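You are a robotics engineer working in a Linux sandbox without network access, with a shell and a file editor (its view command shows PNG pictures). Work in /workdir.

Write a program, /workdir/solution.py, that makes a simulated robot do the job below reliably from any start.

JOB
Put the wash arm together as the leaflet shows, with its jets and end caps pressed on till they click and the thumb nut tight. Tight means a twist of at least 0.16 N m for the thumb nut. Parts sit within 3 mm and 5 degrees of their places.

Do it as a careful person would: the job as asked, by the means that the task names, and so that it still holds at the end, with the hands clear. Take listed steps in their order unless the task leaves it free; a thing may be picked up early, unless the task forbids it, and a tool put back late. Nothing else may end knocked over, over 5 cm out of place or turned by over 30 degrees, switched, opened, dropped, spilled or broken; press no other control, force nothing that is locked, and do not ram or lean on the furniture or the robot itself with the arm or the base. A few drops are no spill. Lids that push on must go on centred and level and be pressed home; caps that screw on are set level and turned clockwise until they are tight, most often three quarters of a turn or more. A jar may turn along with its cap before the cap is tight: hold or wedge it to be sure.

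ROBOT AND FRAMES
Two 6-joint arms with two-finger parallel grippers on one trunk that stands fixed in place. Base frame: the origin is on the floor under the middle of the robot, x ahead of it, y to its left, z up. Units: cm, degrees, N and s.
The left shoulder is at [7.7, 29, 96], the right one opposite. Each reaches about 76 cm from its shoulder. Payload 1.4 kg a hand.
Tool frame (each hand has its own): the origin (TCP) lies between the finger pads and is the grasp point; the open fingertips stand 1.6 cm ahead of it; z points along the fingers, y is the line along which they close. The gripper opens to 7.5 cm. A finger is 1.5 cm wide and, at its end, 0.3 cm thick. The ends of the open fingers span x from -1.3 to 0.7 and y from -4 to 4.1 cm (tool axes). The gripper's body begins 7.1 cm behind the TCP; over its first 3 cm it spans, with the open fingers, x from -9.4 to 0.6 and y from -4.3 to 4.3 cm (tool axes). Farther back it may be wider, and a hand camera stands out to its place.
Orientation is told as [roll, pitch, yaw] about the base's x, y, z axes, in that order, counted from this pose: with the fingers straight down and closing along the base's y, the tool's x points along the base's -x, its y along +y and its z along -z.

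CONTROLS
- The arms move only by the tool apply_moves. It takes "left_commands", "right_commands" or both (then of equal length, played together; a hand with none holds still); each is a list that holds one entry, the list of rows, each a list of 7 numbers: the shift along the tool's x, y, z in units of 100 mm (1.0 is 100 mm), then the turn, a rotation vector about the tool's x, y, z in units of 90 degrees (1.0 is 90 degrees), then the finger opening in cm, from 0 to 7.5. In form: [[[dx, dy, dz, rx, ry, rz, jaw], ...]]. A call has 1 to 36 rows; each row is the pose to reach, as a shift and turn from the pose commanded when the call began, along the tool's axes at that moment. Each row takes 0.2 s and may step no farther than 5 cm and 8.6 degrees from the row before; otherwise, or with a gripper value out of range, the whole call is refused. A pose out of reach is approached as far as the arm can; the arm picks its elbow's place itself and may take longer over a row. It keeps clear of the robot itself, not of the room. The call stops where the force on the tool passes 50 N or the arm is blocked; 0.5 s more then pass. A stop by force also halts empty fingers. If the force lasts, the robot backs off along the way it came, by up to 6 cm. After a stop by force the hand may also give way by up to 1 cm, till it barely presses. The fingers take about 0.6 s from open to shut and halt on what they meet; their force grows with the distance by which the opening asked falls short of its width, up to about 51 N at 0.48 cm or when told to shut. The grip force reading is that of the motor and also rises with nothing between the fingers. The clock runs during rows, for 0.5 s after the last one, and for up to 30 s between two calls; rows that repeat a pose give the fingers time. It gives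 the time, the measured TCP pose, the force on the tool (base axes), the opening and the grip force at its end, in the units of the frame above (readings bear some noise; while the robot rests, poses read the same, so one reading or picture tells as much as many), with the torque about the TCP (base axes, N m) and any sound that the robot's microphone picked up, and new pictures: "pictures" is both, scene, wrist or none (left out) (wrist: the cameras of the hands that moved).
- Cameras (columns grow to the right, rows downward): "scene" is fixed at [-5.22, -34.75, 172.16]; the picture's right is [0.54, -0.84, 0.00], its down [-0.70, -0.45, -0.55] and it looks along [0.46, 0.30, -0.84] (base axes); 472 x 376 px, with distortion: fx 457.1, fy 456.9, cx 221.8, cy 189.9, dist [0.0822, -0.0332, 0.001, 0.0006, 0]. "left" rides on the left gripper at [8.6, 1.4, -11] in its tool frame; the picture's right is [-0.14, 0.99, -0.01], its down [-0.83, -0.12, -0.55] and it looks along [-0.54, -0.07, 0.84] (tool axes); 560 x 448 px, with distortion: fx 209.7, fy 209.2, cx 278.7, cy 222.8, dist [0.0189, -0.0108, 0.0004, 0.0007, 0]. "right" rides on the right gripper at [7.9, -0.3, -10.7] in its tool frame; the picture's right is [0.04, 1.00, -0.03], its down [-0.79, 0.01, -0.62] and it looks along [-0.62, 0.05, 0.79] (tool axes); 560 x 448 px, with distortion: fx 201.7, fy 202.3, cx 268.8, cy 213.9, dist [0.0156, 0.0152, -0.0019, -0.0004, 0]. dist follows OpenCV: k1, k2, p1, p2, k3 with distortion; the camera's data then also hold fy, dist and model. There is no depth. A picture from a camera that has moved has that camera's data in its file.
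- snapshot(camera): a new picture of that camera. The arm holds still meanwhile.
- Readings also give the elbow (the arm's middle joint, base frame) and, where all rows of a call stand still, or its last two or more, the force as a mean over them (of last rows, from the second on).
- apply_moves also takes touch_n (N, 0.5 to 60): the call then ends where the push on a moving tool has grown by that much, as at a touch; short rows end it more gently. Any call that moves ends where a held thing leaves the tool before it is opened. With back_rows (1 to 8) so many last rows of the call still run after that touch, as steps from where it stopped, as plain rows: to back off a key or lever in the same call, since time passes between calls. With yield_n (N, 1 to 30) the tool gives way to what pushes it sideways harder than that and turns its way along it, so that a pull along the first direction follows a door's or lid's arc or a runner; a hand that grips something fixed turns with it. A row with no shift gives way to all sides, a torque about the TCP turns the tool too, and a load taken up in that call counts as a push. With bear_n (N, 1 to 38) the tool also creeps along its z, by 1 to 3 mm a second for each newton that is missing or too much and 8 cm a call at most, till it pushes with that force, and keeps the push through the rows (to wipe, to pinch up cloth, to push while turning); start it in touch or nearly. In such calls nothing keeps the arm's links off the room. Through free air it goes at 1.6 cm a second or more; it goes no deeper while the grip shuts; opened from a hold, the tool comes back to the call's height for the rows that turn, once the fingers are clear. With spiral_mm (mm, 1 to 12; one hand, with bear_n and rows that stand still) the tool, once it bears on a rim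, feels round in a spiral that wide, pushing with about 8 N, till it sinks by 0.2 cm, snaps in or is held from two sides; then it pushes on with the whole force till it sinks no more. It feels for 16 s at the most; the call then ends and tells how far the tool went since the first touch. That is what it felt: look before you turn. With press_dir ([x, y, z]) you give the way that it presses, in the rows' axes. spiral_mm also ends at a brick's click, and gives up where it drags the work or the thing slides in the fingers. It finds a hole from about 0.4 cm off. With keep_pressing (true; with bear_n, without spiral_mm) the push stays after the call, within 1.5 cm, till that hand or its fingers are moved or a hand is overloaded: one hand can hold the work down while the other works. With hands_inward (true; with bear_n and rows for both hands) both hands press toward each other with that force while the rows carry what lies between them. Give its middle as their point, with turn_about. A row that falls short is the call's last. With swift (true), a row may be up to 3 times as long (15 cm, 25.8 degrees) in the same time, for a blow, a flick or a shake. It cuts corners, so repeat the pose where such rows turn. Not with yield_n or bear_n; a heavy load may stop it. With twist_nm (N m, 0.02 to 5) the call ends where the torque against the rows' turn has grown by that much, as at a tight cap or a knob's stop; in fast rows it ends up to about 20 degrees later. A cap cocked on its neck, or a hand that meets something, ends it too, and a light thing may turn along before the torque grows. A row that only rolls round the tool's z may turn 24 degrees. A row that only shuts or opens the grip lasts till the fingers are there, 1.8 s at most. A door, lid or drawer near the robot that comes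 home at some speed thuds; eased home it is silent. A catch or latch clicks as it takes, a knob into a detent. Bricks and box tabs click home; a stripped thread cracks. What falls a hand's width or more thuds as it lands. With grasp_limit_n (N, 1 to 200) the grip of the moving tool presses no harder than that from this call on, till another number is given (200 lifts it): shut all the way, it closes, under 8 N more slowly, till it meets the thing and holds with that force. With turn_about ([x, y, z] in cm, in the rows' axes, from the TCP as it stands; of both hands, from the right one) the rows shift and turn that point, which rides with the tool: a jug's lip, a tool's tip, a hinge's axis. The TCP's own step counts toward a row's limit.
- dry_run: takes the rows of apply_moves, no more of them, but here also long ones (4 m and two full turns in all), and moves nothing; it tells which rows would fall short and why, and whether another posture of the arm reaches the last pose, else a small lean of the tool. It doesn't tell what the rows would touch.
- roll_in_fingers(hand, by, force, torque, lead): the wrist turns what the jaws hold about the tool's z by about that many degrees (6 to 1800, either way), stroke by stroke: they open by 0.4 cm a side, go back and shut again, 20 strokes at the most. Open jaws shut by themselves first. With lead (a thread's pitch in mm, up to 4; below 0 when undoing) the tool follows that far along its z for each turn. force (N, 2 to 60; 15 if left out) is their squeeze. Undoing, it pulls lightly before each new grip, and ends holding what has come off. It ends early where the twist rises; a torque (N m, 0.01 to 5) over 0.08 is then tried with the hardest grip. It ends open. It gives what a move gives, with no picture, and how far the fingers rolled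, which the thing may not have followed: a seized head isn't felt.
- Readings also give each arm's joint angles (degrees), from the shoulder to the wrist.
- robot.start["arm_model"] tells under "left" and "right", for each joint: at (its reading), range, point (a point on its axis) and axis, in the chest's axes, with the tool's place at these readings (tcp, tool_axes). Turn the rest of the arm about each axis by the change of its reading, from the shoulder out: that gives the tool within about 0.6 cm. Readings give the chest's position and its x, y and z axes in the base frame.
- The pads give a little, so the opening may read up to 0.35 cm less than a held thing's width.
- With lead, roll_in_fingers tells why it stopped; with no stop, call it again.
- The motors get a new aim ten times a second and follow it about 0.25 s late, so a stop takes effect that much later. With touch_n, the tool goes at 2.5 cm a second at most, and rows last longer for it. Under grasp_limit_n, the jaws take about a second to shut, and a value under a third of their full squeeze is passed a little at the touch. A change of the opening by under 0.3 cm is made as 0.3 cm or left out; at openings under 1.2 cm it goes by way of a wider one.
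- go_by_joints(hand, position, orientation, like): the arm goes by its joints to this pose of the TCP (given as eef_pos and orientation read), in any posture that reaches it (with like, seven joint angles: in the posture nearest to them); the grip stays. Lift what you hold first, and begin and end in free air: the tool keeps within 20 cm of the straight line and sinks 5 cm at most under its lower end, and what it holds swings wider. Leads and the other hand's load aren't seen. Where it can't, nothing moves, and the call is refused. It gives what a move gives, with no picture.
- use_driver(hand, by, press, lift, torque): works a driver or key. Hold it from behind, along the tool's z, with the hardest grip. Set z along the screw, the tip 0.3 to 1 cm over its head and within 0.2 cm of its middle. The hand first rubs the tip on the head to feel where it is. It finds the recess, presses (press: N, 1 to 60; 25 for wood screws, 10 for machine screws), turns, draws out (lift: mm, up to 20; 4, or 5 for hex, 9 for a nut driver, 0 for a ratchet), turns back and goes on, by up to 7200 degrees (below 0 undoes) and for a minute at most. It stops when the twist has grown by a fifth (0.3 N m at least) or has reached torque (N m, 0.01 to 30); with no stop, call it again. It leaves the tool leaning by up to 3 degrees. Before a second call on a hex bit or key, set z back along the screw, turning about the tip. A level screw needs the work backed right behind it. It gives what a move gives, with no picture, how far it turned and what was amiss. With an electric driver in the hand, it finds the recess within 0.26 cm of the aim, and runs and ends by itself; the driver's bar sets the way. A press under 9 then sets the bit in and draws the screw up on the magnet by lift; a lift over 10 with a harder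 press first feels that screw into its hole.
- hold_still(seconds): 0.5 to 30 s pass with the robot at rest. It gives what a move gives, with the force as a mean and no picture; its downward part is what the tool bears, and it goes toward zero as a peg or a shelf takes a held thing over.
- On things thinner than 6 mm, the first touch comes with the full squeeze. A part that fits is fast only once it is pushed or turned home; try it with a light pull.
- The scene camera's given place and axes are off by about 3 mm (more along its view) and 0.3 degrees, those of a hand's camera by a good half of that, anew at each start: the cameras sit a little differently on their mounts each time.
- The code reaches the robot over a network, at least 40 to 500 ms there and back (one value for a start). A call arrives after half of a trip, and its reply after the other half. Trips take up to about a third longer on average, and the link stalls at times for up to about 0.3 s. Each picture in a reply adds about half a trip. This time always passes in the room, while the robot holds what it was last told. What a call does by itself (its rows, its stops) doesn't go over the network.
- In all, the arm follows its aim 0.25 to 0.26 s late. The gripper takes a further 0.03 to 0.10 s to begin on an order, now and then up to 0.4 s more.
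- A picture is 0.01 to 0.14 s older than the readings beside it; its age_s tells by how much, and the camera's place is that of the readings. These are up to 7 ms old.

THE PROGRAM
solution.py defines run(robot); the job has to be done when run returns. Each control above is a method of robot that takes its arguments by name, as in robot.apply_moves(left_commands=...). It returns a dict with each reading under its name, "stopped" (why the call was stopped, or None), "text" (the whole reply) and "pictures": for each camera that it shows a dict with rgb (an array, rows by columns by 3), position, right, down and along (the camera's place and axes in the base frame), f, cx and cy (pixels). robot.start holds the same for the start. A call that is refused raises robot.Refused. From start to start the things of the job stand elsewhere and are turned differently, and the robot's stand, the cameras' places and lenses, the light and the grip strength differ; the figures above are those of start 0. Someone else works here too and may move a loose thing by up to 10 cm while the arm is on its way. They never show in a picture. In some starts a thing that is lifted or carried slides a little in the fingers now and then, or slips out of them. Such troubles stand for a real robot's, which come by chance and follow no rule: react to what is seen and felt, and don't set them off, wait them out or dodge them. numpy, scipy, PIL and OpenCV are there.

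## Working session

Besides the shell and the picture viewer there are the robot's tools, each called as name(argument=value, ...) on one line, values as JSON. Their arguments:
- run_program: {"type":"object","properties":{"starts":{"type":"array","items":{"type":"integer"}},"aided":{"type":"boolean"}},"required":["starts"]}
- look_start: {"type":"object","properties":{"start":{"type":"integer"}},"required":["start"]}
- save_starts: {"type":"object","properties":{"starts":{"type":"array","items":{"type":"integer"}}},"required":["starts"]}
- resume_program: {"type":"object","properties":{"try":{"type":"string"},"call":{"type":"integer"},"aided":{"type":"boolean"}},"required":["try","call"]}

Start 0 reads:
t: 0.0
left_eef_pos: [30.49, 13.41, 100.78]
left_orientation: [-0.6, 0.0, -0.1]
left_force: [-0.3, 0.6, -0.2]
left_moment: [0.03, -0.01, 0.04]
left_width: 7.51
left_gripper_force: 0.0
left_joint angles: [29.6, 13.6, 0.0, 83.1, 83.1, 89.5, 29.5]
left_elbow: [13.11, 25.89, 121.69]
right_eef_pos: [25.43, -47.69, 102.84]
right_orientation: [-1.1, 0.0, -0.3]
right_force: [-0.2, 0.1, -0.6]
right_moment: [0.02, -0.01, 0.0]
right_width: 7.51
right_gripper_force: 0.0
right_joint angles: [-36.1, 5.7, 0.0, 87.5, 86.1, 90.9, -35.8]
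right_elbow: [9.71, -32.69, 122.3]
chest position: [0.0, 0.01, 95.99]
chest axes: [[1.0, 0.0, 0.0], [0.0, 1.0, 0.0], [0.0, 0.0, 1.0]]
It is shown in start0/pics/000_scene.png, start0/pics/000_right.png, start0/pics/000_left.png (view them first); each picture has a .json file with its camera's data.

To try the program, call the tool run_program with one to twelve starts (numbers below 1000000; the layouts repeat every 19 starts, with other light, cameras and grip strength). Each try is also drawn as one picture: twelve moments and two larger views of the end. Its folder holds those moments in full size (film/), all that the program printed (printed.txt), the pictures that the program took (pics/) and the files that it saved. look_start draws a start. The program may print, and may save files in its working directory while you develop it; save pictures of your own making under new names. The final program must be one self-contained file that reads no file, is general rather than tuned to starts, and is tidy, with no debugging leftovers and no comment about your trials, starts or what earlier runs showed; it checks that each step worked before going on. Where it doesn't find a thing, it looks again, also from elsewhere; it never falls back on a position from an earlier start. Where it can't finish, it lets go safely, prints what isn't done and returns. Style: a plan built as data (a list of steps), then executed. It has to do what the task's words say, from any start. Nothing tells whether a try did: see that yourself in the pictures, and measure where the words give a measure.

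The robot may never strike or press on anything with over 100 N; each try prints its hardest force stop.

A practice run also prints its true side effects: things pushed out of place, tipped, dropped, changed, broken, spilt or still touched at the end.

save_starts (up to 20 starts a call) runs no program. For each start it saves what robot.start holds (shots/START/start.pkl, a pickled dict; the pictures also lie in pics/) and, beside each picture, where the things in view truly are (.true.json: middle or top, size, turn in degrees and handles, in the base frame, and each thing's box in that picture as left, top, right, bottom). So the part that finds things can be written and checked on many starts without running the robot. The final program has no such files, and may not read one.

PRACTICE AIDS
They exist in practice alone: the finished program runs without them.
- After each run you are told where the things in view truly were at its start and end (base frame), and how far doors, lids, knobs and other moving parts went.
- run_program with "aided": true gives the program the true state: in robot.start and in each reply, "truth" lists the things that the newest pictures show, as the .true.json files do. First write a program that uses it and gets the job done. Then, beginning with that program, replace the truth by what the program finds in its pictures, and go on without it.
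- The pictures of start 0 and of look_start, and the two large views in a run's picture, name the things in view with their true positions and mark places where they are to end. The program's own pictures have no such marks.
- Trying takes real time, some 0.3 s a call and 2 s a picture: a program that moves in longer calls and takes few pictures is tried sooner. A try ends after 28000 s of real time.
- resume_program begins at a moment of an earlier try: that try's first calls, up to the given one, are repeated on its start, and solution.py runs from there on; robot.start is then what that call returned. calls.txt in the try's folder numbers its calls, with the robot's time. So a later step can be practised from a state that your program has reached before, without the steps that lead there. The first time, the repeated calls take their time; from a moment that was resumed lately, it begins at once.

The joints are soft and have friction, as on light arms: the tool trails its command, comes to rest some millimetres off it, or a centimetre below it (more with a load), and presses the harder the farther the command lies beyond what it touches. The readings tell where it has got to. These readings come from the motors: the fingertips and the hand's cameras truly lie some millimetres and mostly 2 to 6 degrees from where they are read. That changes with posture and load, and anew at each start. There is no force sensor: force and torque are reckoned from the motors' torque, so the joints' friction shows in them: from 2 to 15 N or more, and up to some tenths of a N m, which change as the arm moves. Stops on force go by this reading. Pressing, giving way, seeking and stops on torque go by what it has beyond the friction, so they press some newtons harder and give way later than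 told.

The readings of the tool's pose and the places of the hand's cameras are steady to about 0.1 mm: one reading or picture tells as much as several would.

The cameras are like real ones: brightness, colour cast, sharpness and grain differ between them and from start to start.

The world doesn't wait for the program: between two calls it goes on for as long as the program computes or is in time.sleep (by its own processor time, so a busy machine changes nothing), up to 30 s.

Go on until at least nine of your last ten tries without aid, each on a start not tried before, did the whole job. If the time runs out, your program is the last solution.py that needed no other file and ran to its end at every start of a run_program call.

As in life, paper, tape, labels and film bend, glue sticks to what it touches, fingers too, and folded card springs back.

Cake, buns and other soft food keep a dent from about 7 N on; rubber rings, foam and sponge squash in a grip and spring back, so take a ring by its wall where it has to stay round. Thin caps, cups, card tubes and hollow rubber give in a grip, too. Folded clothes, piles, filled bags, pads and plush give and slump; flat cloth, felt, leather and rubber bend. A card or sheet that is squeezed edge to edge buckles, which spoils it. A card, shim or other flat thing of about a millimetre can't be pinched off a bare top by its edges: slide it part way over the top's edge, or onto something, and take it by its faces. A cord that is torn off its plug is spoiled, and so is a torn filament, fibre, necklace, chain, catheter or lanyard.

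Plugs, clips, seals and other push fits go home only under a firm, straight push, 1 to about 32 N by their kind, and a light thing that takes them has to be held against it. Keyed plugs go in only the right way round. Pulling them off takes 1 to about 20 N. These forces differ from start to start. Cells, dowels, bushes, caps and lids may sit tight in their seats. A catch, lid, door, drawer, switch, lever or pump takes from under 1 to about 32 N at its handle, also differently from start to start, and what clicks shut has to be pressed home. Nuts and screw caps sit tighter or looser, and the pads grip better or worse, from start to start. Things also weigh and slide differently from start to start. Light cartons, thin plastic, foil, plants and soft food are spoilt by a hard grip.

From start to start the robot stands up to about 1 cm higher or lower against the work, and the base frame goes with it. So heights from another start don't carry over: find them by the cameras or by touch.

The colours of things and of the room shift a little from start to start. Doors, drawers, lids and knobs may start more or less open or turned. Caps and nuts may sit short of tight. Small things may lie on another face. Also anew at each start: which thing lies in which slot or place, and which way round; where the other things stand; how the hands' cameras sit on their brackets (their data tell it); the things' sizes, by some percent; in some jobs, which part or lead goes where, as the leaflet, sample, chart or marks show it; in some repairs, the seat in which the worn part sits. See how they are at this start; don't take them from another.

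```bash
cd /workdir && ls -laR . | head -50 && cat start0/pics/*.json && nproc && python3 -c "import cv2, numpy, scipy; print(cv2.__version__, numpy.__version__, scipy.__version__)"
```

```text
.:
total 16
drwxr-xr-x  4 agent agent 4096 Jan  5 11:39 .
drwxr-xr-x 22 root  root  4096 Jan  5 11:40 ..
drwxr-xr-x  2 agent agent 4096 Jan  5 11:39 pics
drwxr-xr-x  3 agent agent 4096 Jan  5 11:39 start0

./pics:
total 8
drwxr-xr-x 2 agent agent 4096 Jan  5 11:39 .
drwxr-xr-x 4 agent agent 4096 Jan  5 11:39 ..

./start0:
total 12
drwxr-xr-x 3 agent agent 4096 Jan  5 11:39 .
drwxr-xr-x 4 agent agent 4096 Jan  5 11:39 ..
drwxr-xr-x 2 agent agent 4096 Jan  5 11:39 pics

./start0/pics:
total 900
drwxr-xr-x 2 agent agent   4096 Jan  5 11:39 .
drwxr-xr-x 3 agent agent   4096 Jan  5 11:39 ..
-rw-r--r-- 1 agent agent    275 Jan  1  1970 000_left.json
-rw-r--r-- 1 agent agent 338676 Jan  1  1970 000_left.png
-rw-r--r-- 1 agent agent    276 Jan  1  1970 000_right.json
-rw-r--r-- 1 agent agent 287252 Jan  1  1970 000_right.png
-rw-r--r-- 1 agent agent    271 Jan  1  1970 000_scene.json
-rw-r--r-- 1 agent agent 266527 Jan  1  1970 000_scene.png
{"position": [21.91, 14.87, 111.8], "right": [0.1453, 0.9894, -0.0029], "down": [0.8286, -0.1201, 0.5467], "along": [0.5405, -0.0818, -0.8374], "f": 209.7, "cx": 278.7, "cy": 222.8, "fy": 209.2, "dist": [0.0189, -0.0108, 0.0004, 0.0007, 0], "model": "radial", "age_s": 0.065}{"position": [17.53, -47.72, 113.59], "right": [-0.0327, 0.9995, 0.0107], "down": [0.7861, 0.0191, 0.6178], "along": [0.6173, 0.0286, -0.7862], "f": 201.7, "cx": 268.8, "cy": 213.9, "fy": 202.3, "dist": [0.0156, 0.0152, -0.0019, -0.0004, 0], "model": "radial", "age_s": 0.083}{"position": [-5.22, -34.75, 172.16], "right": [0.5426, -0.84, 0.0], "down": [-0.7019, -0.4534, -0.5493], "along":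 [0.4614, 0.298, -0.8356], "f": 457.1, "cx": 221.8, "cy": 189.9, "fy": 456.9, "dist": [0.0822, -0.0332, 0.001, 0.0006, 0], "model": "radial", "age_s": 0.086}2
4.12.0 2.3.5 1.16.1
```

View /workdir/start0/pics/000_scene.png

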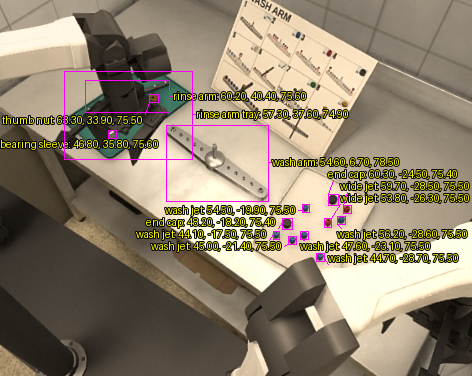

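View /workdir/start0/pics/000_right.png

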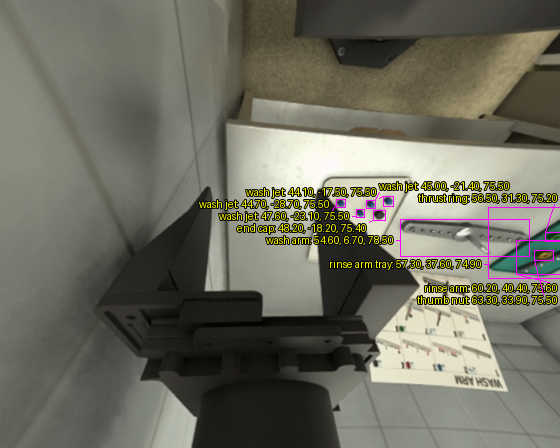

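View /workdir/start0/pics/000_left.png

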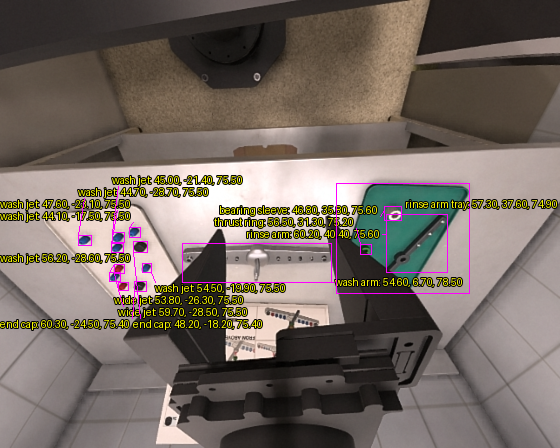

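save_starts(starts=[0,1,2,3,4,5,6,7,8,9,10,11,12,13,14,15,16,17,18,19])

```text
shots/0: start.pkl, pics/000_scene.true.json, pics/000_right.true.json, pics/000_left.true.json
shots/1: start.pkl, pics/000_scene.true.json, pics/000_right.true.json, pics/000_left.true.json
shots/2: start.pkl, pics/000_scene.true.json, pics/000_right.true.json, pics/000_left.true.json
shots/3: start.pkl, pics/000_scene.true.json, pics/000_right.true.json, pics/000_left.true.json
shots/4: start.pkl, pics/000_scene.true.json, pics/000_right.true.json, pics/000_left.true.json
shots/5: start.pkl, pics/000_scene.true.json, pics/000_right.true.json, pics/000_left.true.json
shots/6: start.pkl, pics/000_scene.true.json, pics/000_right.true.json, pics/000_left.true.json
shots/7: start.pkl, pics/000_scene.true.json, pics/000_right.true.json, pics/000_left.true.json
shots/8: start.pkl, pics/000_scene.true.json, pics/000_right.true.json, pics/000_left.true.json
shots/9: start.pkl, pics/000_scene.true.json, pics/000_right.true.json, pics/000_left.true.json
shots/10: start.pkl, pics/000_scene.true.json, pics/000_right.true.json, pics/000_left.true.json
shots/11: start.pkl, pics/000_scene.true.json, pics/000_right.true.json, pics/000_left.true.json
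shots/12: start.pkl, pics/000_scene.true.json, pics/000_right.true.json, pics/000_left.true.json
shots/13: start.pkl, pics/000_scene.true.json, pics/000_right.true.json, pics/000_left.true.json
shots/14: start.pkl, pics/000_scene.true.json, pics/000_right.true.json, pics/000_left.true.json
shots/15: start.pkl, pics/000_scene.true.json, pics/000_right.true.json, pics/000_left.true.json
shots/16: start.pkl, pics/000_scene.true.json, pics/000_right.true.json, pics/000_left.true.json
shots/17: start.pkl, pics/000_scene.true.json, pics/000_right.true.json, pics/000_left.true.json
shots/18: start.pkl, pics/000_scene.true.json, pics/000_right.true.json, pics/000_left.true.json
shots/19: start.pkl, pics/000_scene.true.json, pics/000_right.true.json, pics/000_left.true.json
```

```bash
cd /workdir && ls shots/0 shots/0/pics && cat shots/0/pics/000_scene.true.json && echo && cat shots/0/pics/000_left.true.json && python3 -c "
import pickle
d=pickle.load(open('shots/0/start.pkl','rb'))
for k,v in d.items():
    if k=='pictures':
        for c,p in v.items(): print(c,{a:(b if a!='rgb' else b.shape) for a,b in p.items()})
    else: print(k,':',v)
"; pip list 2>/dev/null; free -g
```

```text
shots/0:
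pics
start.pkl

shots/0/pics:
000_left.json
000_left.png
000_left.true.json
000_right.json
000_right.png
000_right.true.json
000_scene.json
000_scene.png
000_scene.true.json
{"time_s": 0.0, "things": [{"name": "wash arm", "centre": [54.6, 6.7, 78.5], "size": [34.2, 5.5, 8.4], "yaw": -98.0, "tilt": 0, "foot_top_z": [74.3, 82.7], "box": [166, 125, 268, 201]}, {"name": "bearing sleeve", "centre": [46.8, 35.8, 75.6], "size": [2.3, 2.3, 2.0], "yaw": -77.0, "tilt": 0, "foot_top_z": [74.7, 76.6], "box": [108, 130, 116, 138]}, {"name": "rinse arm", "centre": [60.2, 40.4, 75.6], "size": [3.1, 25.4, 1.8], "yaw": 61.0, "tilt": 0, "foot_top_z": [74.7, 76.5], "box": [85, 80, 169, 112]}, {"name": "thrust ring", "centre": [56.5, 31.3, 75.2], "size": [2.4, 2.4, 1.1], "yaw": 130.0, "tilt": 0, "foot_top_z": [74.7, 75.7]}, {"name": "wash jet", "centre": [44.1, -17.5, 75.5], "size": [1.6, 1.6, 1.7], "yaw": -130.0, "tilt": 0, "foot_top_z": [74.7, 76.3], "box": [273, 231, 279, 239]}, {"name": "wash jet", "centre": [56.2, -28.6, 75.5], "size": [1.6, 1.6, 1.7], "yaw": 95.0, "tilt": 0, "foot_top_z": [74.7, 76.3], "box": [337, 216, 345, 224]}, {"name": "wash jet", "centre": [47.6, -23.1, 75.5], "size": [1.6, 1.6, 1.7], "yaw": 178.0, "tilt": 0, "foot_top_z": [74.7, 76.3], "box": [300, 231, 308, 239]}, {"name": "wash jet", "centre": [54.5, -19.9, 75.5], "size": [1.6, 1.6, 1.7], "yaw": 46.0, "tilt": 0, "foot_top_z": [74.7, 76.3], "box": [302, 204, 309, 212]}, {"name": "wash jet", "centre": [44.7, -28.7, 75.5], "size": [1.6, 1.6, 1.7], "yaw": 125.0, "tilt": 0, "foot_top_z": [74.7, 76.3], "box": [316, 253, 324, 261]}, {"name": "wash jet", "centre": [45.0, -21.4, 75.5], "size": [1.6, 1.6, 1.7], "yaw": -50.0, "tilt": 0, "foot_top_z": [74.7, 76.3], "box": [288, 236, 296, 244]}, {"name": "wide jet", "centre":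 [53.8, -26.3, 75.5], "size": [1.6, 1.6, 1.7], "yaw": -11.0, "tilt": 0, "foot_top_z": [74.7, 76.3], "box": [324, 218, 331, 227]}, {"name": "wide jet", "centre": [59.7, -28.5, 75.5], "size": [1.6, 1.6, 1.7], "yaw": 50.0, "tilt": 0, "foot_top_z": [74.7, 76.3], "box": [343, 205, 351, 213]}, {"name": "end cap", "centre": [48.2, -18.2, 75.4], "size": [2.2, 2.2, 1.5], "yaw": -3.0, "tilt": 0, "foot_top_z": [74.7, 76.1], "box": [282, 218, 292, 229]}, {"name": "end cap", "centre": [60.3, -24.5, 75.4], "size": [2.2, 2.2, 1.5], "yaw": 65.0, "tilt": 0, "foot_top_z": [74.7, 76.1], "box": [328, 194, 338, 205]}, {"name": "thumb nut", "centre": [63.3, 33.9, 75.5], "size": [2.9, 2.9, 1.6], "yaw": -29.0, "tilt": 0, "foot_top_z": [74.7, 76.2], "box": [149, 94, 158, 102]}, {"name": "rinse arm tray", "centre": [57.3, 37.6, 74.9], "size": [20.0, 32.0, 1.2], "yaw": -100.0, "tilt": 0, "foot_top_z": [74.3, 75.5], "box": [64, 71, 192, 159]}]}
{"time_s": 0.0, "things": [{"name": "wash arm", "centre": [54.6, 6.7, 78.5], "size": [34.2, 5.5, 8.4], "yaw": -98.0, "tilt": 0, "foot_top_z": [74.3, 82.7], "box": [182, 243, 331, 282]}, {"name": "bearing sleeve", "centre": [46.8, 35.8, 75.6], "size": [2.3, 2.3, 2.0], "yaw": -77.0, "tilt": 0, "foot_top_z": [74.7, 76.6], "box": [384, 206, 401, 220]}, {"name": "rinse arm", "centre": [60.2, 40.4, 75.6], "size": [3.1, 25.4, 1.8], "yaw": 61.0, "tilt": 0, "foot_top_z": [74.7, 76.5], "box": [386, 214, 447, 272]}, {"name": "thrust ring", "centre": [56.5, 31.3, 75.2], "size": [2.4, 2.4, 1.1], "yaw": 130.0, "tilt": 0, "foot_top_z": [74.7, 75.7], "box": [360, 244, 371, 254]}, {"name": "wash jet", "centre": [44.1, -17.5, 75.5], "size": [1.6, 1.6, 1.7], "yaw": -130.0, "tilt": 0, "foot_top_z": [74.7, 76.3], "box": [129, 227, 140, 237]}, {"name": "wash jet", "centre": [56.2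, -28.6, 75.5], "size": [1.6, 1.6, 1.7], "yaw": 95.0, "tilt": 0, "foot_top_z": [74.7, 76.3], "box": [109, 272, 120, 281]}, {"name": "wash jet", "centre": [47.6, -23.1, 75.5], "size": [1.6, 1.6, 1.7], "yaw": 178.0, "tilt": 0, "foot_top_z": [74.7, 76.3], "box": [111, 243, 123, 252]}, {"name": "wash jet", "centre": [54.5, -19.9, 75.5], "size": [1.6, 1.6, 1.7], "yaw": 46.0, "tilt": 0, "foot_top_z": [74.7, 76.3], "box": [142, 263, 151, 272]}, {"name": "wash jet", "centre": [44.7, -28.7, 75.5], "size": [1.6, 1.6, 1.7], "yaw": 125.0, "tilt": 0, "foot_top_z": [74.7, 76.3], "box": [78, 235, 91, 245]}, {"name": "wash jet", "centre": [45.0, -21.4, 75.5], "size": [1.6, 1.6, 1.7], "yaw": -50.0, "tilt": 0, "foot_top_z": [74.7, 76.3], "box": [112, 232, 124, 242]}, {"name": "wide jet", "centre": [53.8, -26.3, 75.5], "size": [1.6, 1.6, 1.7], "yaw": -11.0, "tilt": 0, "foot_top_z": [74.7, 76.3], "box": [114, 264, 124, 273]}, {"name": "wide jet", "centre": [59.7, -28.5, 75.5], "size": [1.6, 1.6, 1.7], "yaw": 50.0, "tilt": 0, "foot_top_z": [74.7, 76.3], "box": [118, 282, 128, 290]}, {"name": "end cap", "centre": [48.2, -18.2, 75.4], "size": [2.2, 2.2, 1.5], "yaw": -3.0, "tilt": 0, "foot_top_z": [74.7, 76.1], "box": [133, 241, 147, 252]}, {"name": "end cap", "centre": [60.3, -24.5, 75.4], "size": [2.2, 2.2, 1.5], "yaw": 65.0, "tilt": 0, "foot_top_z": [74.7, 76.1], "box": [134, 281, 146, 291]}, {"name": "thumb nut", "centre": [63.3, 33.9, 75.5], "size": [2.9, 2.9, 1.6], "yaw": -29.0, "tilt": 0, "foot_top_z": [74.7, 76.2]}, {"name": "rinse arm tray", "centre": [57.3, 37.6, 74.9], "size": [20.0, 32.0, 1.2], "yaw": -100.0, "tilt": 0, "foot_top_z": [74.3, 75.5], "box": [336, 183, 469, 293]}]}stopped : None
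text : t: 0.0
left_eef_pos: [30.49, 13.41, 100.78]
left_orientation: [-0.6, 0.0, -0.1]
left_force: [-0.3, 0.6, -0.2]
left_moment: [0.03, -0.01, 0.04]
left_width: 7.51
left_gripper_force: 0.0
left_joint angles: [29.6, 13.6, 0.0, 83.1, 83.1, 89.5, 29.5]
left_elbow: [13.11, 25.89, 121.69]
right_eef_pos: [25.43, -47.69, 102.84]
right_orientation: [-1.1, 0.0, -0.3]
right_force: [-0.2, 0.1, -0.6]
right_moment: [0.02, -0.01, 0.0]
right_width: 7.51
right_gripper_force: 0.0
right_joint angles: [-36.1, 5.7, 0.0, 87.5, 86.1, 90.9, -35.8]
right_elbow: [9.71, -32.69, 122.3]
chest position: [0.0, 0.01, 95.99]
chest axes: [[1.0, 0.0, 0.0], [0.0, 1.0, 0.0], [0.0, 0.0, 1.0]]
t : 0.0
left_eef_pos : [30.49, 13.41, 100.78]
left_orientation : [-0.6, 0.0, -0.1]
left_force : [-0.3, 0.6, -0.2]
left_moment : [0.03, -0.01, 0.04]
left_width : 7.51
left_gripper_force : 0.0
left_joint angles : [29.6, 13.6, 0.0, 83.1, 83.1, 89.5, 29.5]
left_elbow : [13.11, 25.89, 121.69]
right_eef_pos : [25.43, -47.69, 102.84]
right_orientation : [-1.1, 0.0, -0.3]
right_force : [-0.2, 0.1, -0.6]
right_moment : [0.02, -0.01, 0.0]
right_width : 7.51
right_gripper_force : 0.0
right_joint angles : [-36.1, 5.7, 0.0, 87.5, 86.1, 90.9, -35.8]
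right_elbow : [9.71, -32.69, 122.3]
chest position : [0.0, 0.01, 95.99]
chest axes : [[1.0, 0.0, 0.0], [0.0, 1.0, 0.0], [0.0, 0.0, 1.0]]
scene {'position': array([ -5.22, -34.75, 172.16]), 'right': array([ 0.5426, -0.84  ,  0.    ]), 'down': array([-0.7019, -0.4534, -0.5493]), 'along': array([ 0.4614,  0.298 , -0.8356]), 'f': 457.1, 'cx': 221.8, 'cy': 189.9, 'fy': 456.9, 'dist': array([ 0.0822, -0.0332,  0.001 ,  0.0006,  0.    ]), 'model': 'radial', 'age_s': 0.086, 'rgb': (376, 472, 3)}
right {'position': array([ 17.53, -47.72, 113.59]), 'right': array([-0.0327,  0.9995,  0.0107]), 'down': array([0.7861, 0.0191, 0.6178]), 'along': array([ 0.6173,  0.0286, -0.7862]), 'f': 201.7, 'cx': 268.8, 'cy': 213.9, 'fy': 202.3, 'dist': array([ 0.0156,  0.0152, -0.0019, -0.0004,  0.    ]), 'model': 'radial', 'age_s': 0.083, 'rgb': (448, 560, 3)}
left {'position': array([ 21.91,  14.87, 111.8 ]), 'right': array([ 0.1453,  0.9894, -0.0029]), 'down': array([ 0.8286, -0.1201,  0.5467]), 'along': array([ 0.5405, -0.0818, -0.8374]), 'f': 209.7, 'cx': 278.7, 'cy': 222.8, 'fy': 209.2, 'dist': array([ 0.0189, -0.0108,  0.0004,  0.0007,  0.    ]), 'model': 'radial', 'age_s': 0.065, 'rgb': (448, 560, 3)}
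arm_model : {'left': {'at': [29.63, 13.56, 0.0, 83.06, 83.14, 89.49, 29.49], 'range': [[-148.0, 173.0], [-88.0, 118.0], [0.0, 0.0], [2.0, 175.0], [-88.0, 88.0], [2.0, 178.0], [-118.0, 118.0]], 'point': [[6.0, 30.0, -4.09], [7.74, 29.01, 0.0], [7.74, 29.01, 0.0], [13.12, 25.95, 25.66], [34.88, 13.58, 28.8], [38.34, 11.61, 21.41], [34.9, 13.53, 17.87]], 'axis': [[0.0, 0.0, -1.0], [0.4944, 0.8693, 0.0], [0.0, 0.0, 0.0], [0.4944, 0.8693, 0.0], [0.4944, 0.8693, 0.0], [0.8693, -0.4944, 0.0041], [0.0008, 0.0098, 1.0]], 'slides': [False, False, False, False, False, False, False], 'tcp': [30.49, 13.41, 4.77], 'tool_axes': [[-1.0, 0.0024, 0.0008], [0.0024, 1.0, -0.0098], [-0.0008, -0.0098, -1.0]]}, 'right': {'at': [-36.13, 5.72, 0.0, 87.54, 86.12, 90.87, -35.84], 'range': [[-148.0, 173.0], [-88.0, 118.0], [0.0, 0.0], [2.0, 175.0], [-88.0, 88.0], [2.0, 178.0], [-118.0, 118.0]], 'point': [[6.0, -30.0, -4.09], [7.62, -31.18, 0.0], [7.62, -31.18, 0.0], [9.74, -32.73, 26.27], [29.77, -47.35, 30.87], [33.03, -49.73, 23.51], [29.84, -47.47, 19.94]], 'axis': [[0.0, 0.0, 1.0], [0.5896, 0.8077, 0.0], [0.0, 0.0, 0.0], [0.5896, 0.8077, 0.0], [0.5896, 0.8077, 0.0], [-0.8076, 0.5896, -0.0108], [-0.0002, -0.0187, -0.9998]], 'slides': [False, False, False, False, False, False, False], 'tcp': [25.43, -47.69, 6.84], 'tool_axes': [[-1.0, 0.0052, 0.0001], [0.0052, 0.9998, -0.0187], [-0.0002, -0.0187, -0.9998]]}}
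               total        used        free      shared  buff/cache   available
Mem:               3           0           3           0           0           3
Swap:              0           0           0
```

```bash
cd /workdir && mkdir -p v && python3 -c "
import cv2,numpy as np
for g in range(4):
  ims=[cv2.resize(cv2.imread(f'shots/{i}/pics/000_scene.png'),None,fx=1.4,fy=1.4,interpolation=cv2.INTER_CUBIC) for i in [min(19,g*6+k) for k in range(6)]]
  cv2.imwrite(f'v/m{g}.png',np.vstack([np.hstack(ims[:3]),np.hstack(ims[3:])]))
"
```

```text
(no output)
```

View /workdir/v/m0.png

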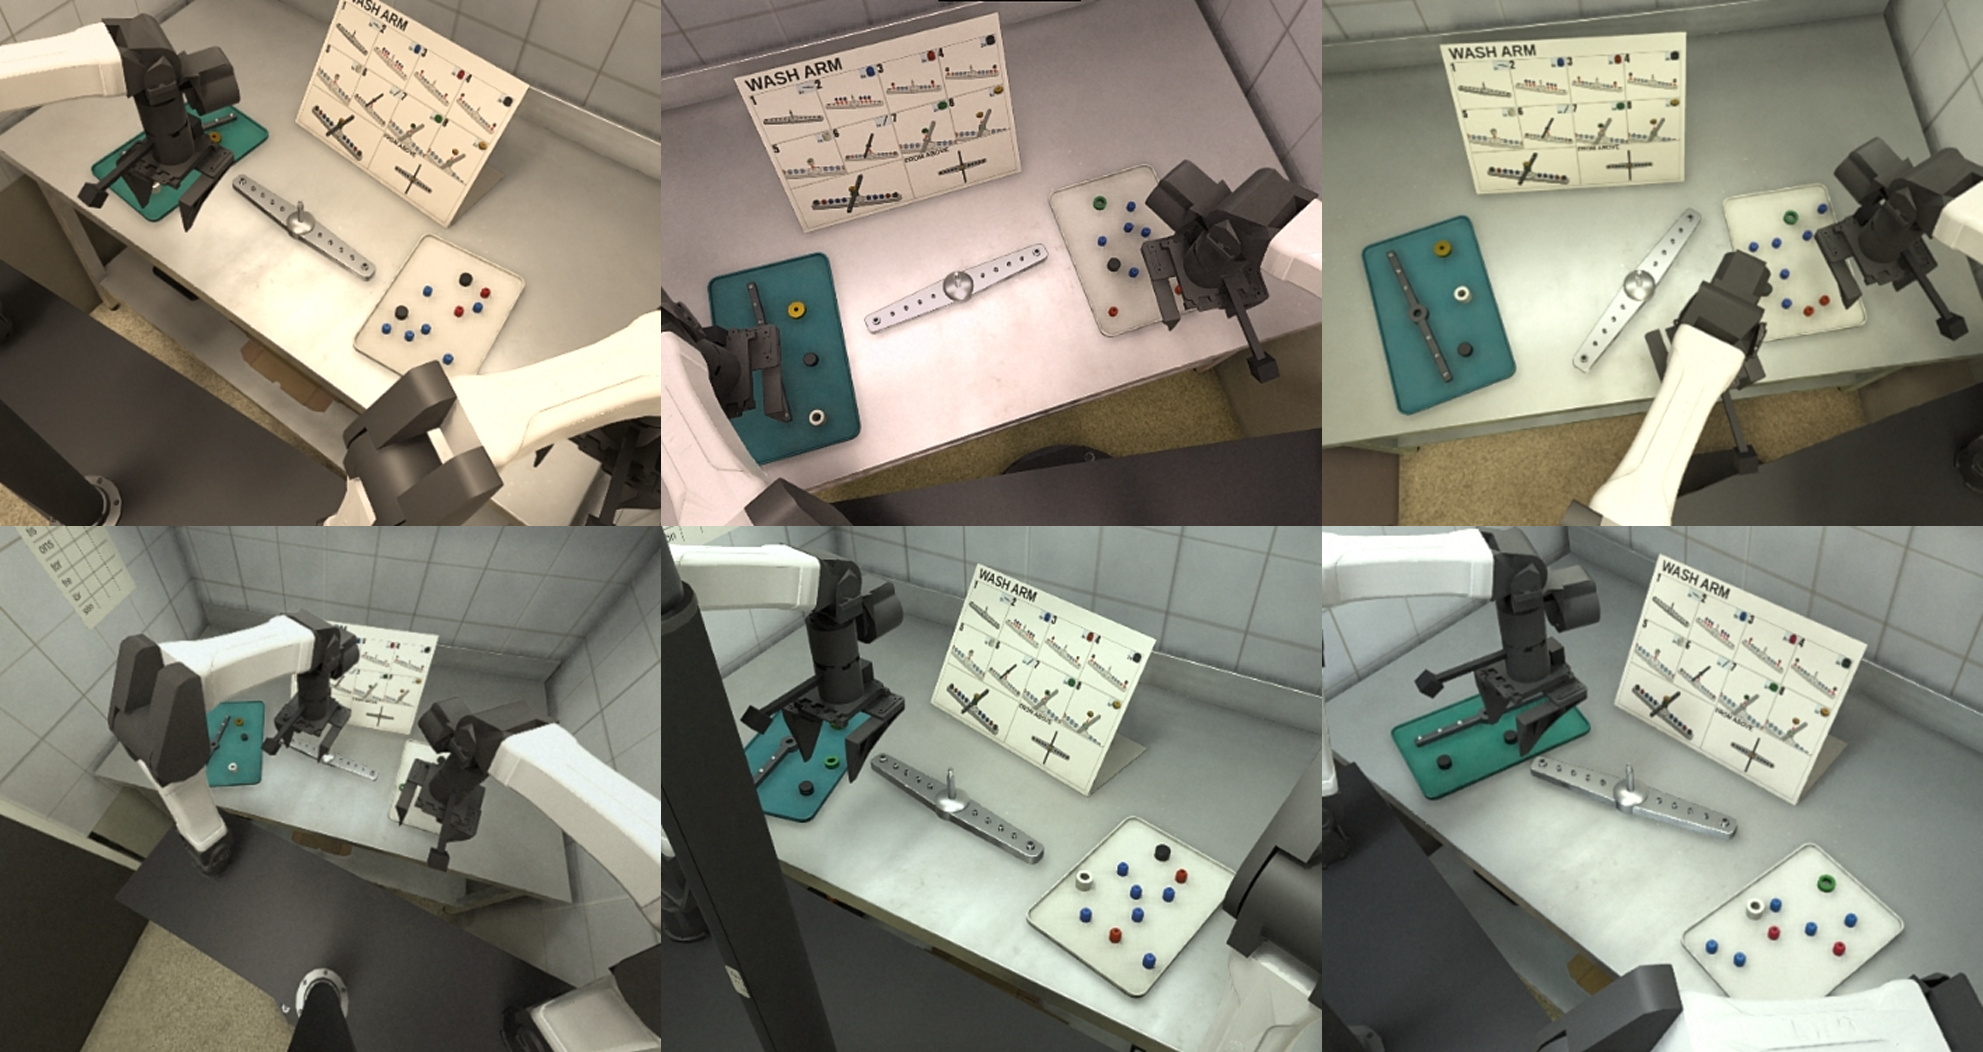

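View /workdir/v/m1.png

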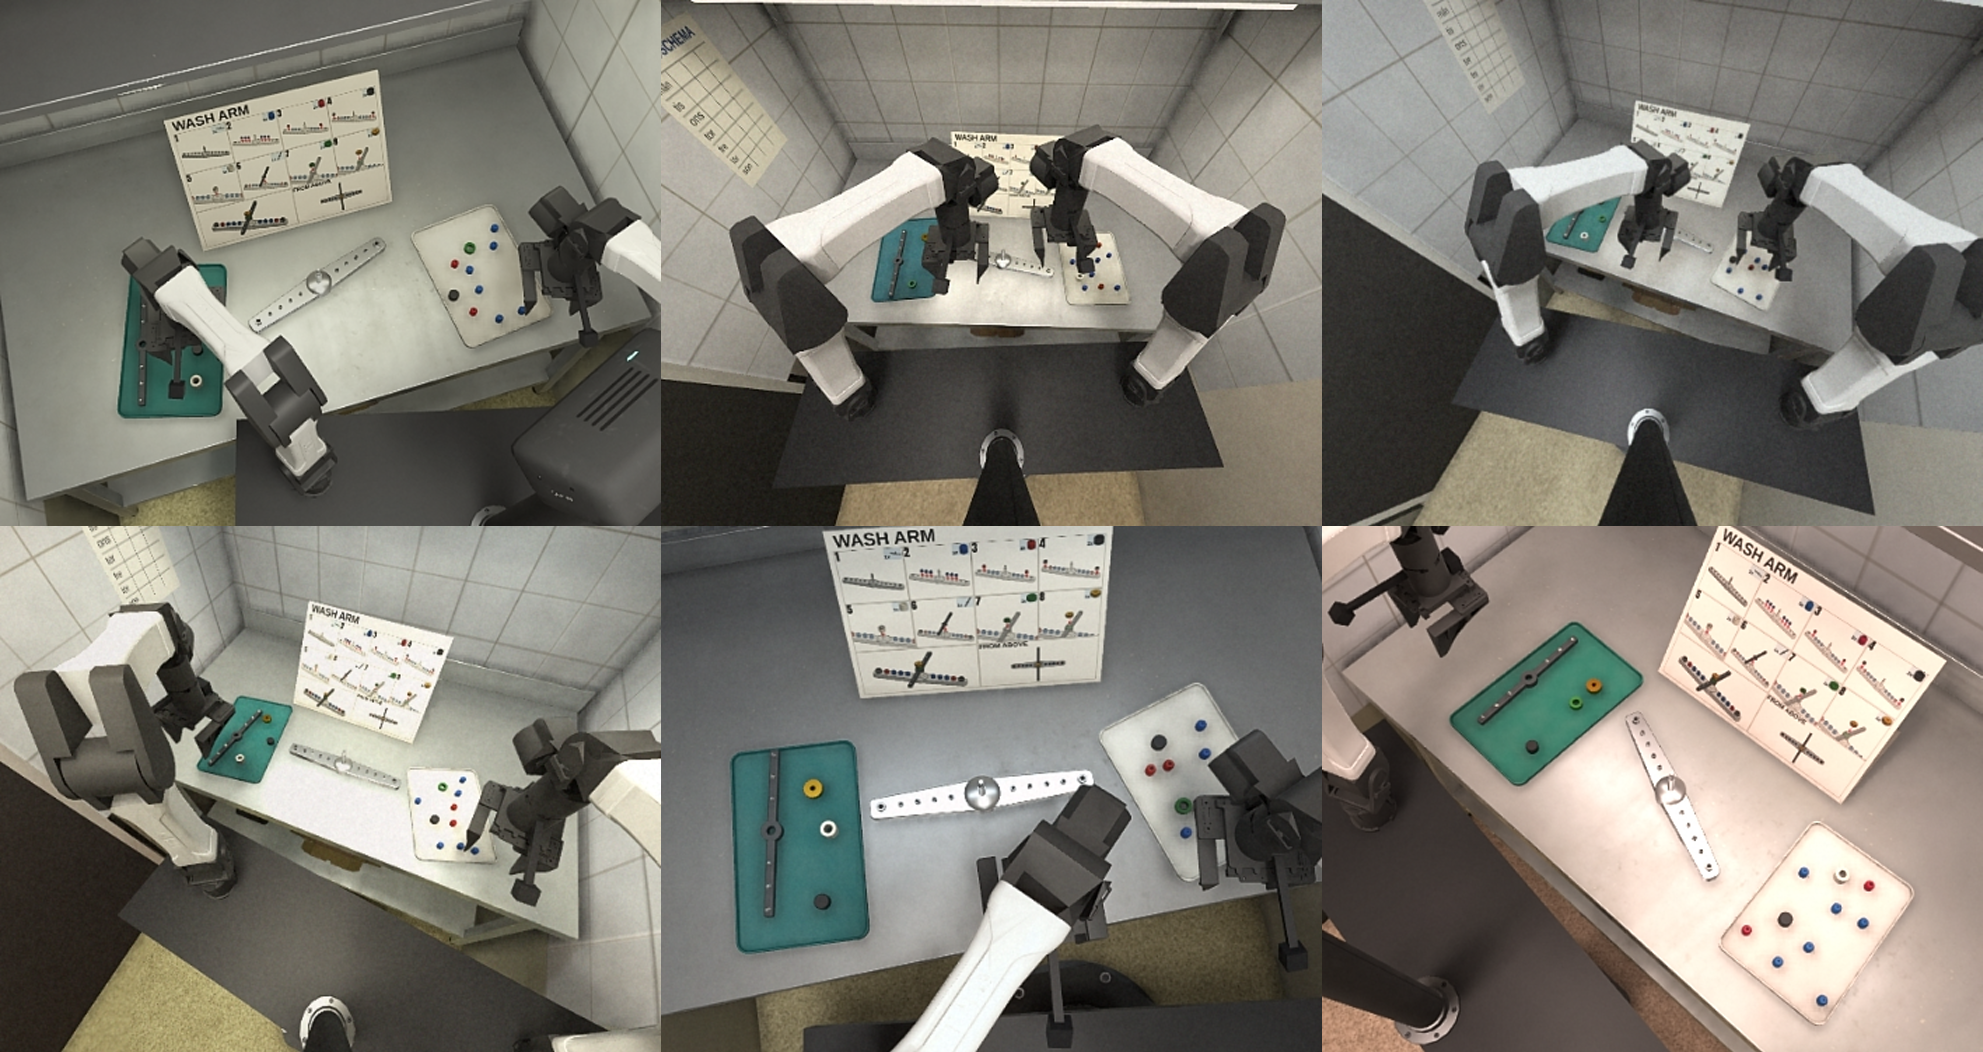

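View /workdir/v/m2.png

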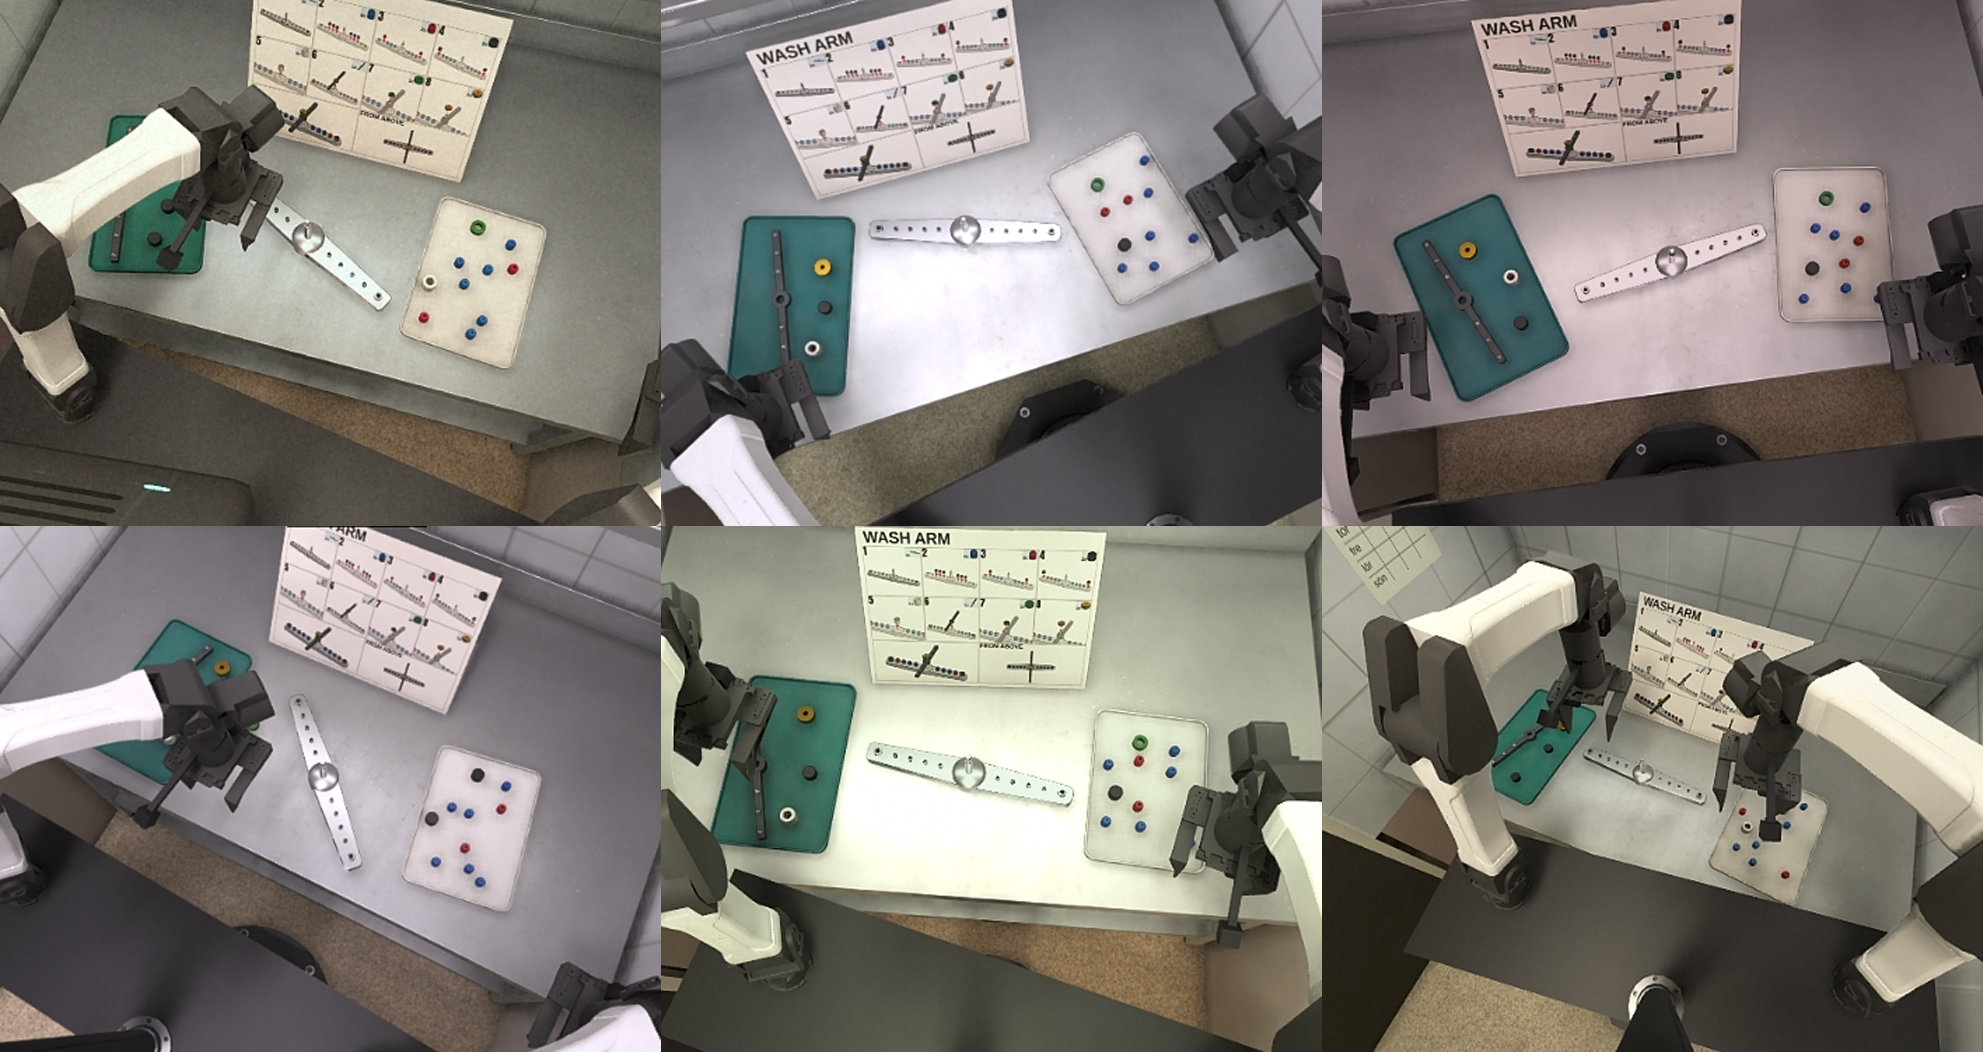

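```bash
cd /workdir && cat > solution.py <<'EOF'
import numpy as np, pickle, os, sys
from scipy.spatial.transform import Rotation as Rot
R0=np.diag([-1.,1,-1])
def ori(o): return Rot.from_euler('xyz',o,degrees=True).as_matrix()@R0
class Arm:
    def __init__(s,robot,side):
        s.r=robot;s.side=side;st=robot.start
        s.p=np.array(st[side+'_eef_pos']);s.R=ori(st[side+'_orientation']);s.jaw=7.5
    def go(s,p,R=None,jaw=None,step=3,hold=1,**kw):
        R=s.R if R is None else R
        if jaw is not None: s.jaw=jaw
        p=np.array(p,float)
        d=s.R.T@(p-s.p);rv=Rot.from_matrix(s.R.T@R).as_rotvec(degrees=True)
        n=int(max(1,np.ceil(np.linalg.norm(d)/step),np.ceil(np.linalg.norm(rv)/7)))
        rows=[list(d*min(k,n)/n/10)+list(rv*min(k,n)/n/90)+[s.jaw] for k in range(1,n+1+hold)]
        rows=[[float(x) for x in r] for r in rows]
        r=s.r.apply_moves(**{s.side+'_commands':[rows]},**kw)
        s.p=p;s.R=R
        Rm=ori(r[s.side+'_orientation'])
        print(s.side,'t',r['t'],'cmd',p.round(2),'err',(np.array(r[s.side+'_eef_pos'])-p).round(2),Rot.from_matrix(Rm@R.T).as_rotvec(degrees=True).round(1),'F',r[s.side+'_force'],r['stopped'],r[s.side+'_joint angles'])
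        return r
def run(robot):
    print(os.getcwd(),sys.path[:3],os.listdir('.'))
    L=Arm(robot,'left');Rr=Arm(robot,'right')
    r=L.go([55,7,95],ori([0,-20,0]),pictures='wrist')
    print(r['text']); print(r.keys())
    r=L.go([63,7,97],ori([0,-35,0]),pictures='wrist')
    r=L.go([66,12,99],ori([0,-35,0]),pictures='both')
    r=L.go([55,7,92],ori([0,0,0]),pictures='wrist')
    r=L.go([55,7,86],ori([0,0,0]),jaw=4,pictures='wrist')
    r=L.go([56,17,86],ori([0,0,0]),jaw=3,pictures='wrist')
    r=L.go([56,17,82],ori([0,0,0]),jaw=3,pictures='both')
    r=L.go([56,17,88],ori([0,0,0]),jaw=3)
    r=L.go([58,35,88],ori([0,0,0]),jaw=3,pictures='wrist')
    r=L.go([62,34,81],ori([0,0,0]),jaw=5,pictures='wrist')
    r=L.go([48,36,81],ori([0,0,0]),jaw=5,pictures='wrist')
    r=Rr.go([50,-23,92],ori([0,0,0]),pictures='wrist')
    r=Rr.go([50,-21,81],ori([0,0,0]),jaw=3,pictures='both')
    r=Rr.go([50,-21,81],ori([0,0,0]),jaw=0,hold=4,pictures='wrist')
    print(r['text'])
EOF
```

```text
(no output)
```

run_program(starts=[0], aided=true)

```text
start 0: the program ran to its end; ended at 23 s after 14 calls; force stops 0; side effects: none; picture: runs/002_start0/film.png
truly, at the start (base frame, cm): wash arm middle [54.6, 6.7, 78.5], turned -98.0 degrees; bearing sleeve middle [46.8, 35.8, 75.6], turned -77.0 degrees; rinse arm middle [60.2, 40.4, 75.6], turned 61.0 degrees; thrust ring middle [56.5, 31.3, 75.2], turned 130.0 degrees; wash jet middle [44.1, -17.5, 75.5], turned -130.0 degrees; wash jet middle [56.2, -28.6, 75.5], turned 95.0 degrees; wash jet middle [47.6, -23.1, 75.5], turned 178.0 degrees; wash jet middle [54.5, -19.9, 75.5], turned 46.0 degrees; wash jet middle [44.7, -28.7, 75.5], turned 125.0 degrees; wash jet middle [45.0, -21.4, 75.5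], turned -50.0 degrees; wide jet middle [53.8, -26.3, 75.5], turned -11.0 degrees; wide jet middle [59.7, -28.5, 75.5], turned 50.0 degrees; end cap middle [48.2, -18.2, 75.4], turned -3.0 degrees; end cap middle [60.3, -24.5, 75.4], turned 65.0 degrees; thumb nut middle [63.3, 33.9, 75.5], turned -29.0 degrees; rinse arm tray middle [57.3, 37.6, 74.9], turned -100.0 degrees
truly, at the end (base frame, cm): wash arm middle [54.6, 6.7, 78.5], turned -98.0 degrees; bearing sleeve middle [46.8, 35.8, 75.6], turned -77.0 degrees; rinse arm middle [60.2, 40.4, 75.6], turned 61.0 degrees; thrust ring middle [56.5, 31.3, 75.2], turned 130.0 degrees; wash jet middle [44.1, -17.5, 75.5], turned -130.0 degrees; wash jet middle [56.2, -28.6, 75.5], turned 95.0 degrees; wash jet middle [47.6, -23.1, 75.5], turned 178.0 degrees; wash jet middle [54.5, -19.9, 75.5], turned 46.0 degrees; wash jet middle [44.7, -28.7, 75.5], turned 125.0 degrees; wash jet middle [45.0, -21.4, 75.5], turned -50.0 degrees; wide jet middle [53.8, -26.3, 75.5], turned -11.0 degrees; wide jet middle [59.7, -28.5, 75.5], turned 50.0 degrees; end cap middle [48.2, -18.2, 75.4], turned -3.0 degrees; end cap middle [60.3, -24.5, 75.4], turned 65.0 degrees; thumb nut middle [63.3, 33.9, 75.5], turned -29.0 degrees; jet tray middle [52.2, -23.6, 74.9], turned -90.0 degrees
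0.0, 14.6, 85.4, 98.4, 24.6]
left t 3.9 cmd [66. 12. 99.] err [-13.44  -3.72  -2.54] [-0.3 14.4 -0.4] F [0.5, 0.5, 0.4] None [25.7, 61.1, 0.0, 14.6, 85.4, 98.4, 24.1]
left t 4.9 cmd [55.  7. 92.] err [-2.69  1.24  4.41] [ -0.6 -19.9  -0.2] F [0.6, 0.2, -0.8] None [25.7, 61.0, 0.0, 14.9, 85.8, 98.0, 24.2]
left t 6.2 cmd [55.  7. 86.] err [-1.09  0.97  3.5 ] [  0.2 -18.1  -0.2] F [-1.3, 0.0, -1.0] None [25.2, 60.7, 0.0, 32.0, 70.9, 97.7, 23.9]
left t 8.1 cmd [56. 17. 86.] err [-0.95  1.15  3.65] [  0.4 -17.5   0.2] F [5.7, -0.7, 1.1] None [13.9, 50.4, 0.0, 50.9, 61.7, 94.5, 13.4]
left t 9.3 cmd [56. 17. 82.] err [0.57 0.95 5.55] [ -0.1 -19.5   0.1] F [0.3, 0.1, 0.2] None [13.7, 52.5, 0.0, 52.0, 56.4, 94.4, 13.1]
left t 10.7 cmd [56. 17. 88.] err [-1.76  1.31  3.07] [  0.5 -17.1  -0.2] F [2.2, -0.8, -0.3] None [14.0, 48.4, 0.0, 51.2, 63.9, 94.5, 13.1]
left t 12.9 cmd [58. 35. 88.] err [-1.57  1.05  5.11] [  0.2 -19.1   0.2] F [-4.1, -1.2, -0.9] None [-6.9, 50.0, 0.0, 43.9, 67.0, 88.0, -6.4]
left t 14.0 cmd [62. 34. 81.] err [-2.32  2.11  8.99] [  0.2 -19.2   0. ] F [-2.2, -0.2, 1.2] None [-6.6, 67.8, 0.0, 17.0, 76.1, 88.0, -6.2]
left t 15.9 cmd [48. 36. 81.] err [-1.49  1.36  3.7 ] [ -0.1 -17.8   0.1] F [1.3, -0.1, 0.0] None [-10.6, 29.4, 0.0, 97.9, 35.2, 86.8, -10.0]
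right t 19.2 cmd [ 50. -23.  92.] err [-0.35 -0.43  0.53] [ 0.2 -0.8  0.4] F [-5.6, -1.0, -1.9] None [7.8, 54.6, 0.0, 37.1, 87.6, 89.9, 7.4]
right t 20.8 cmd [ 50. -21.  81.] err [ 0.15 -0.34  0.92] [ 0.4 -1.6  0.3] F [0.4, 0.1, 0.3] None [10.1, 55.9, 0.0, 58.7, 63.8, 89.8, 9.8]
right t 22.8 cmd [ 50. -21.  81.] err [-0.01 -0.35  0.56] [ 0.4 -1.   0.1] F [-0.2, 0.7, 0.0] None [10.1, 56.4, 0.0, 58.7, 63.8, 89.8, 9.9]
t: 22.8
left_eef_pos: [46.51, 37.36, 84.69]
left_orientation: [-0.1, -17.8, 0.1]
left_force: [2.7, 0.6, 0.2]
left_mean force: [1.76, 0.17, -0.12]
left_moment: [-0.01, 0.01, 0.03]
left_width: 5.0
left_gripper_force: 0.0
left_joint angles: [-10.6, 29.4, 0.0, 97.9, 35.2, 86.8, -10.0]
left_elbow: [20.7, 32.7, 119.01]
right_eef_pos: [49.99, -21.35, 81.56]
right_orientation: [0.4, -1.0, 0.1]
right_force: [-0.2, 0.7, 0.0]
right_mean force: [-1.13, -0.44, 0.55]
right_moment: [0.02, -0.01, 0.0]
right_width: 0.0
right_gripper_force: 39.3
right_joint angles: [10.1, 56.4, 0.0, 58.7, 63.8, 89.8, 9.9]
right_elbow: [29.6, -25.8, 110.59]
right joints allow a turn about the tool's z of: [110.0, -130.0]
chest position: [0.0, 0.01, 95.99]
chest axes: [[1.0, 0.0, 0.0], [0.0, 1.0, 0.0], [0.0, 0.0, 1.0]]
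```

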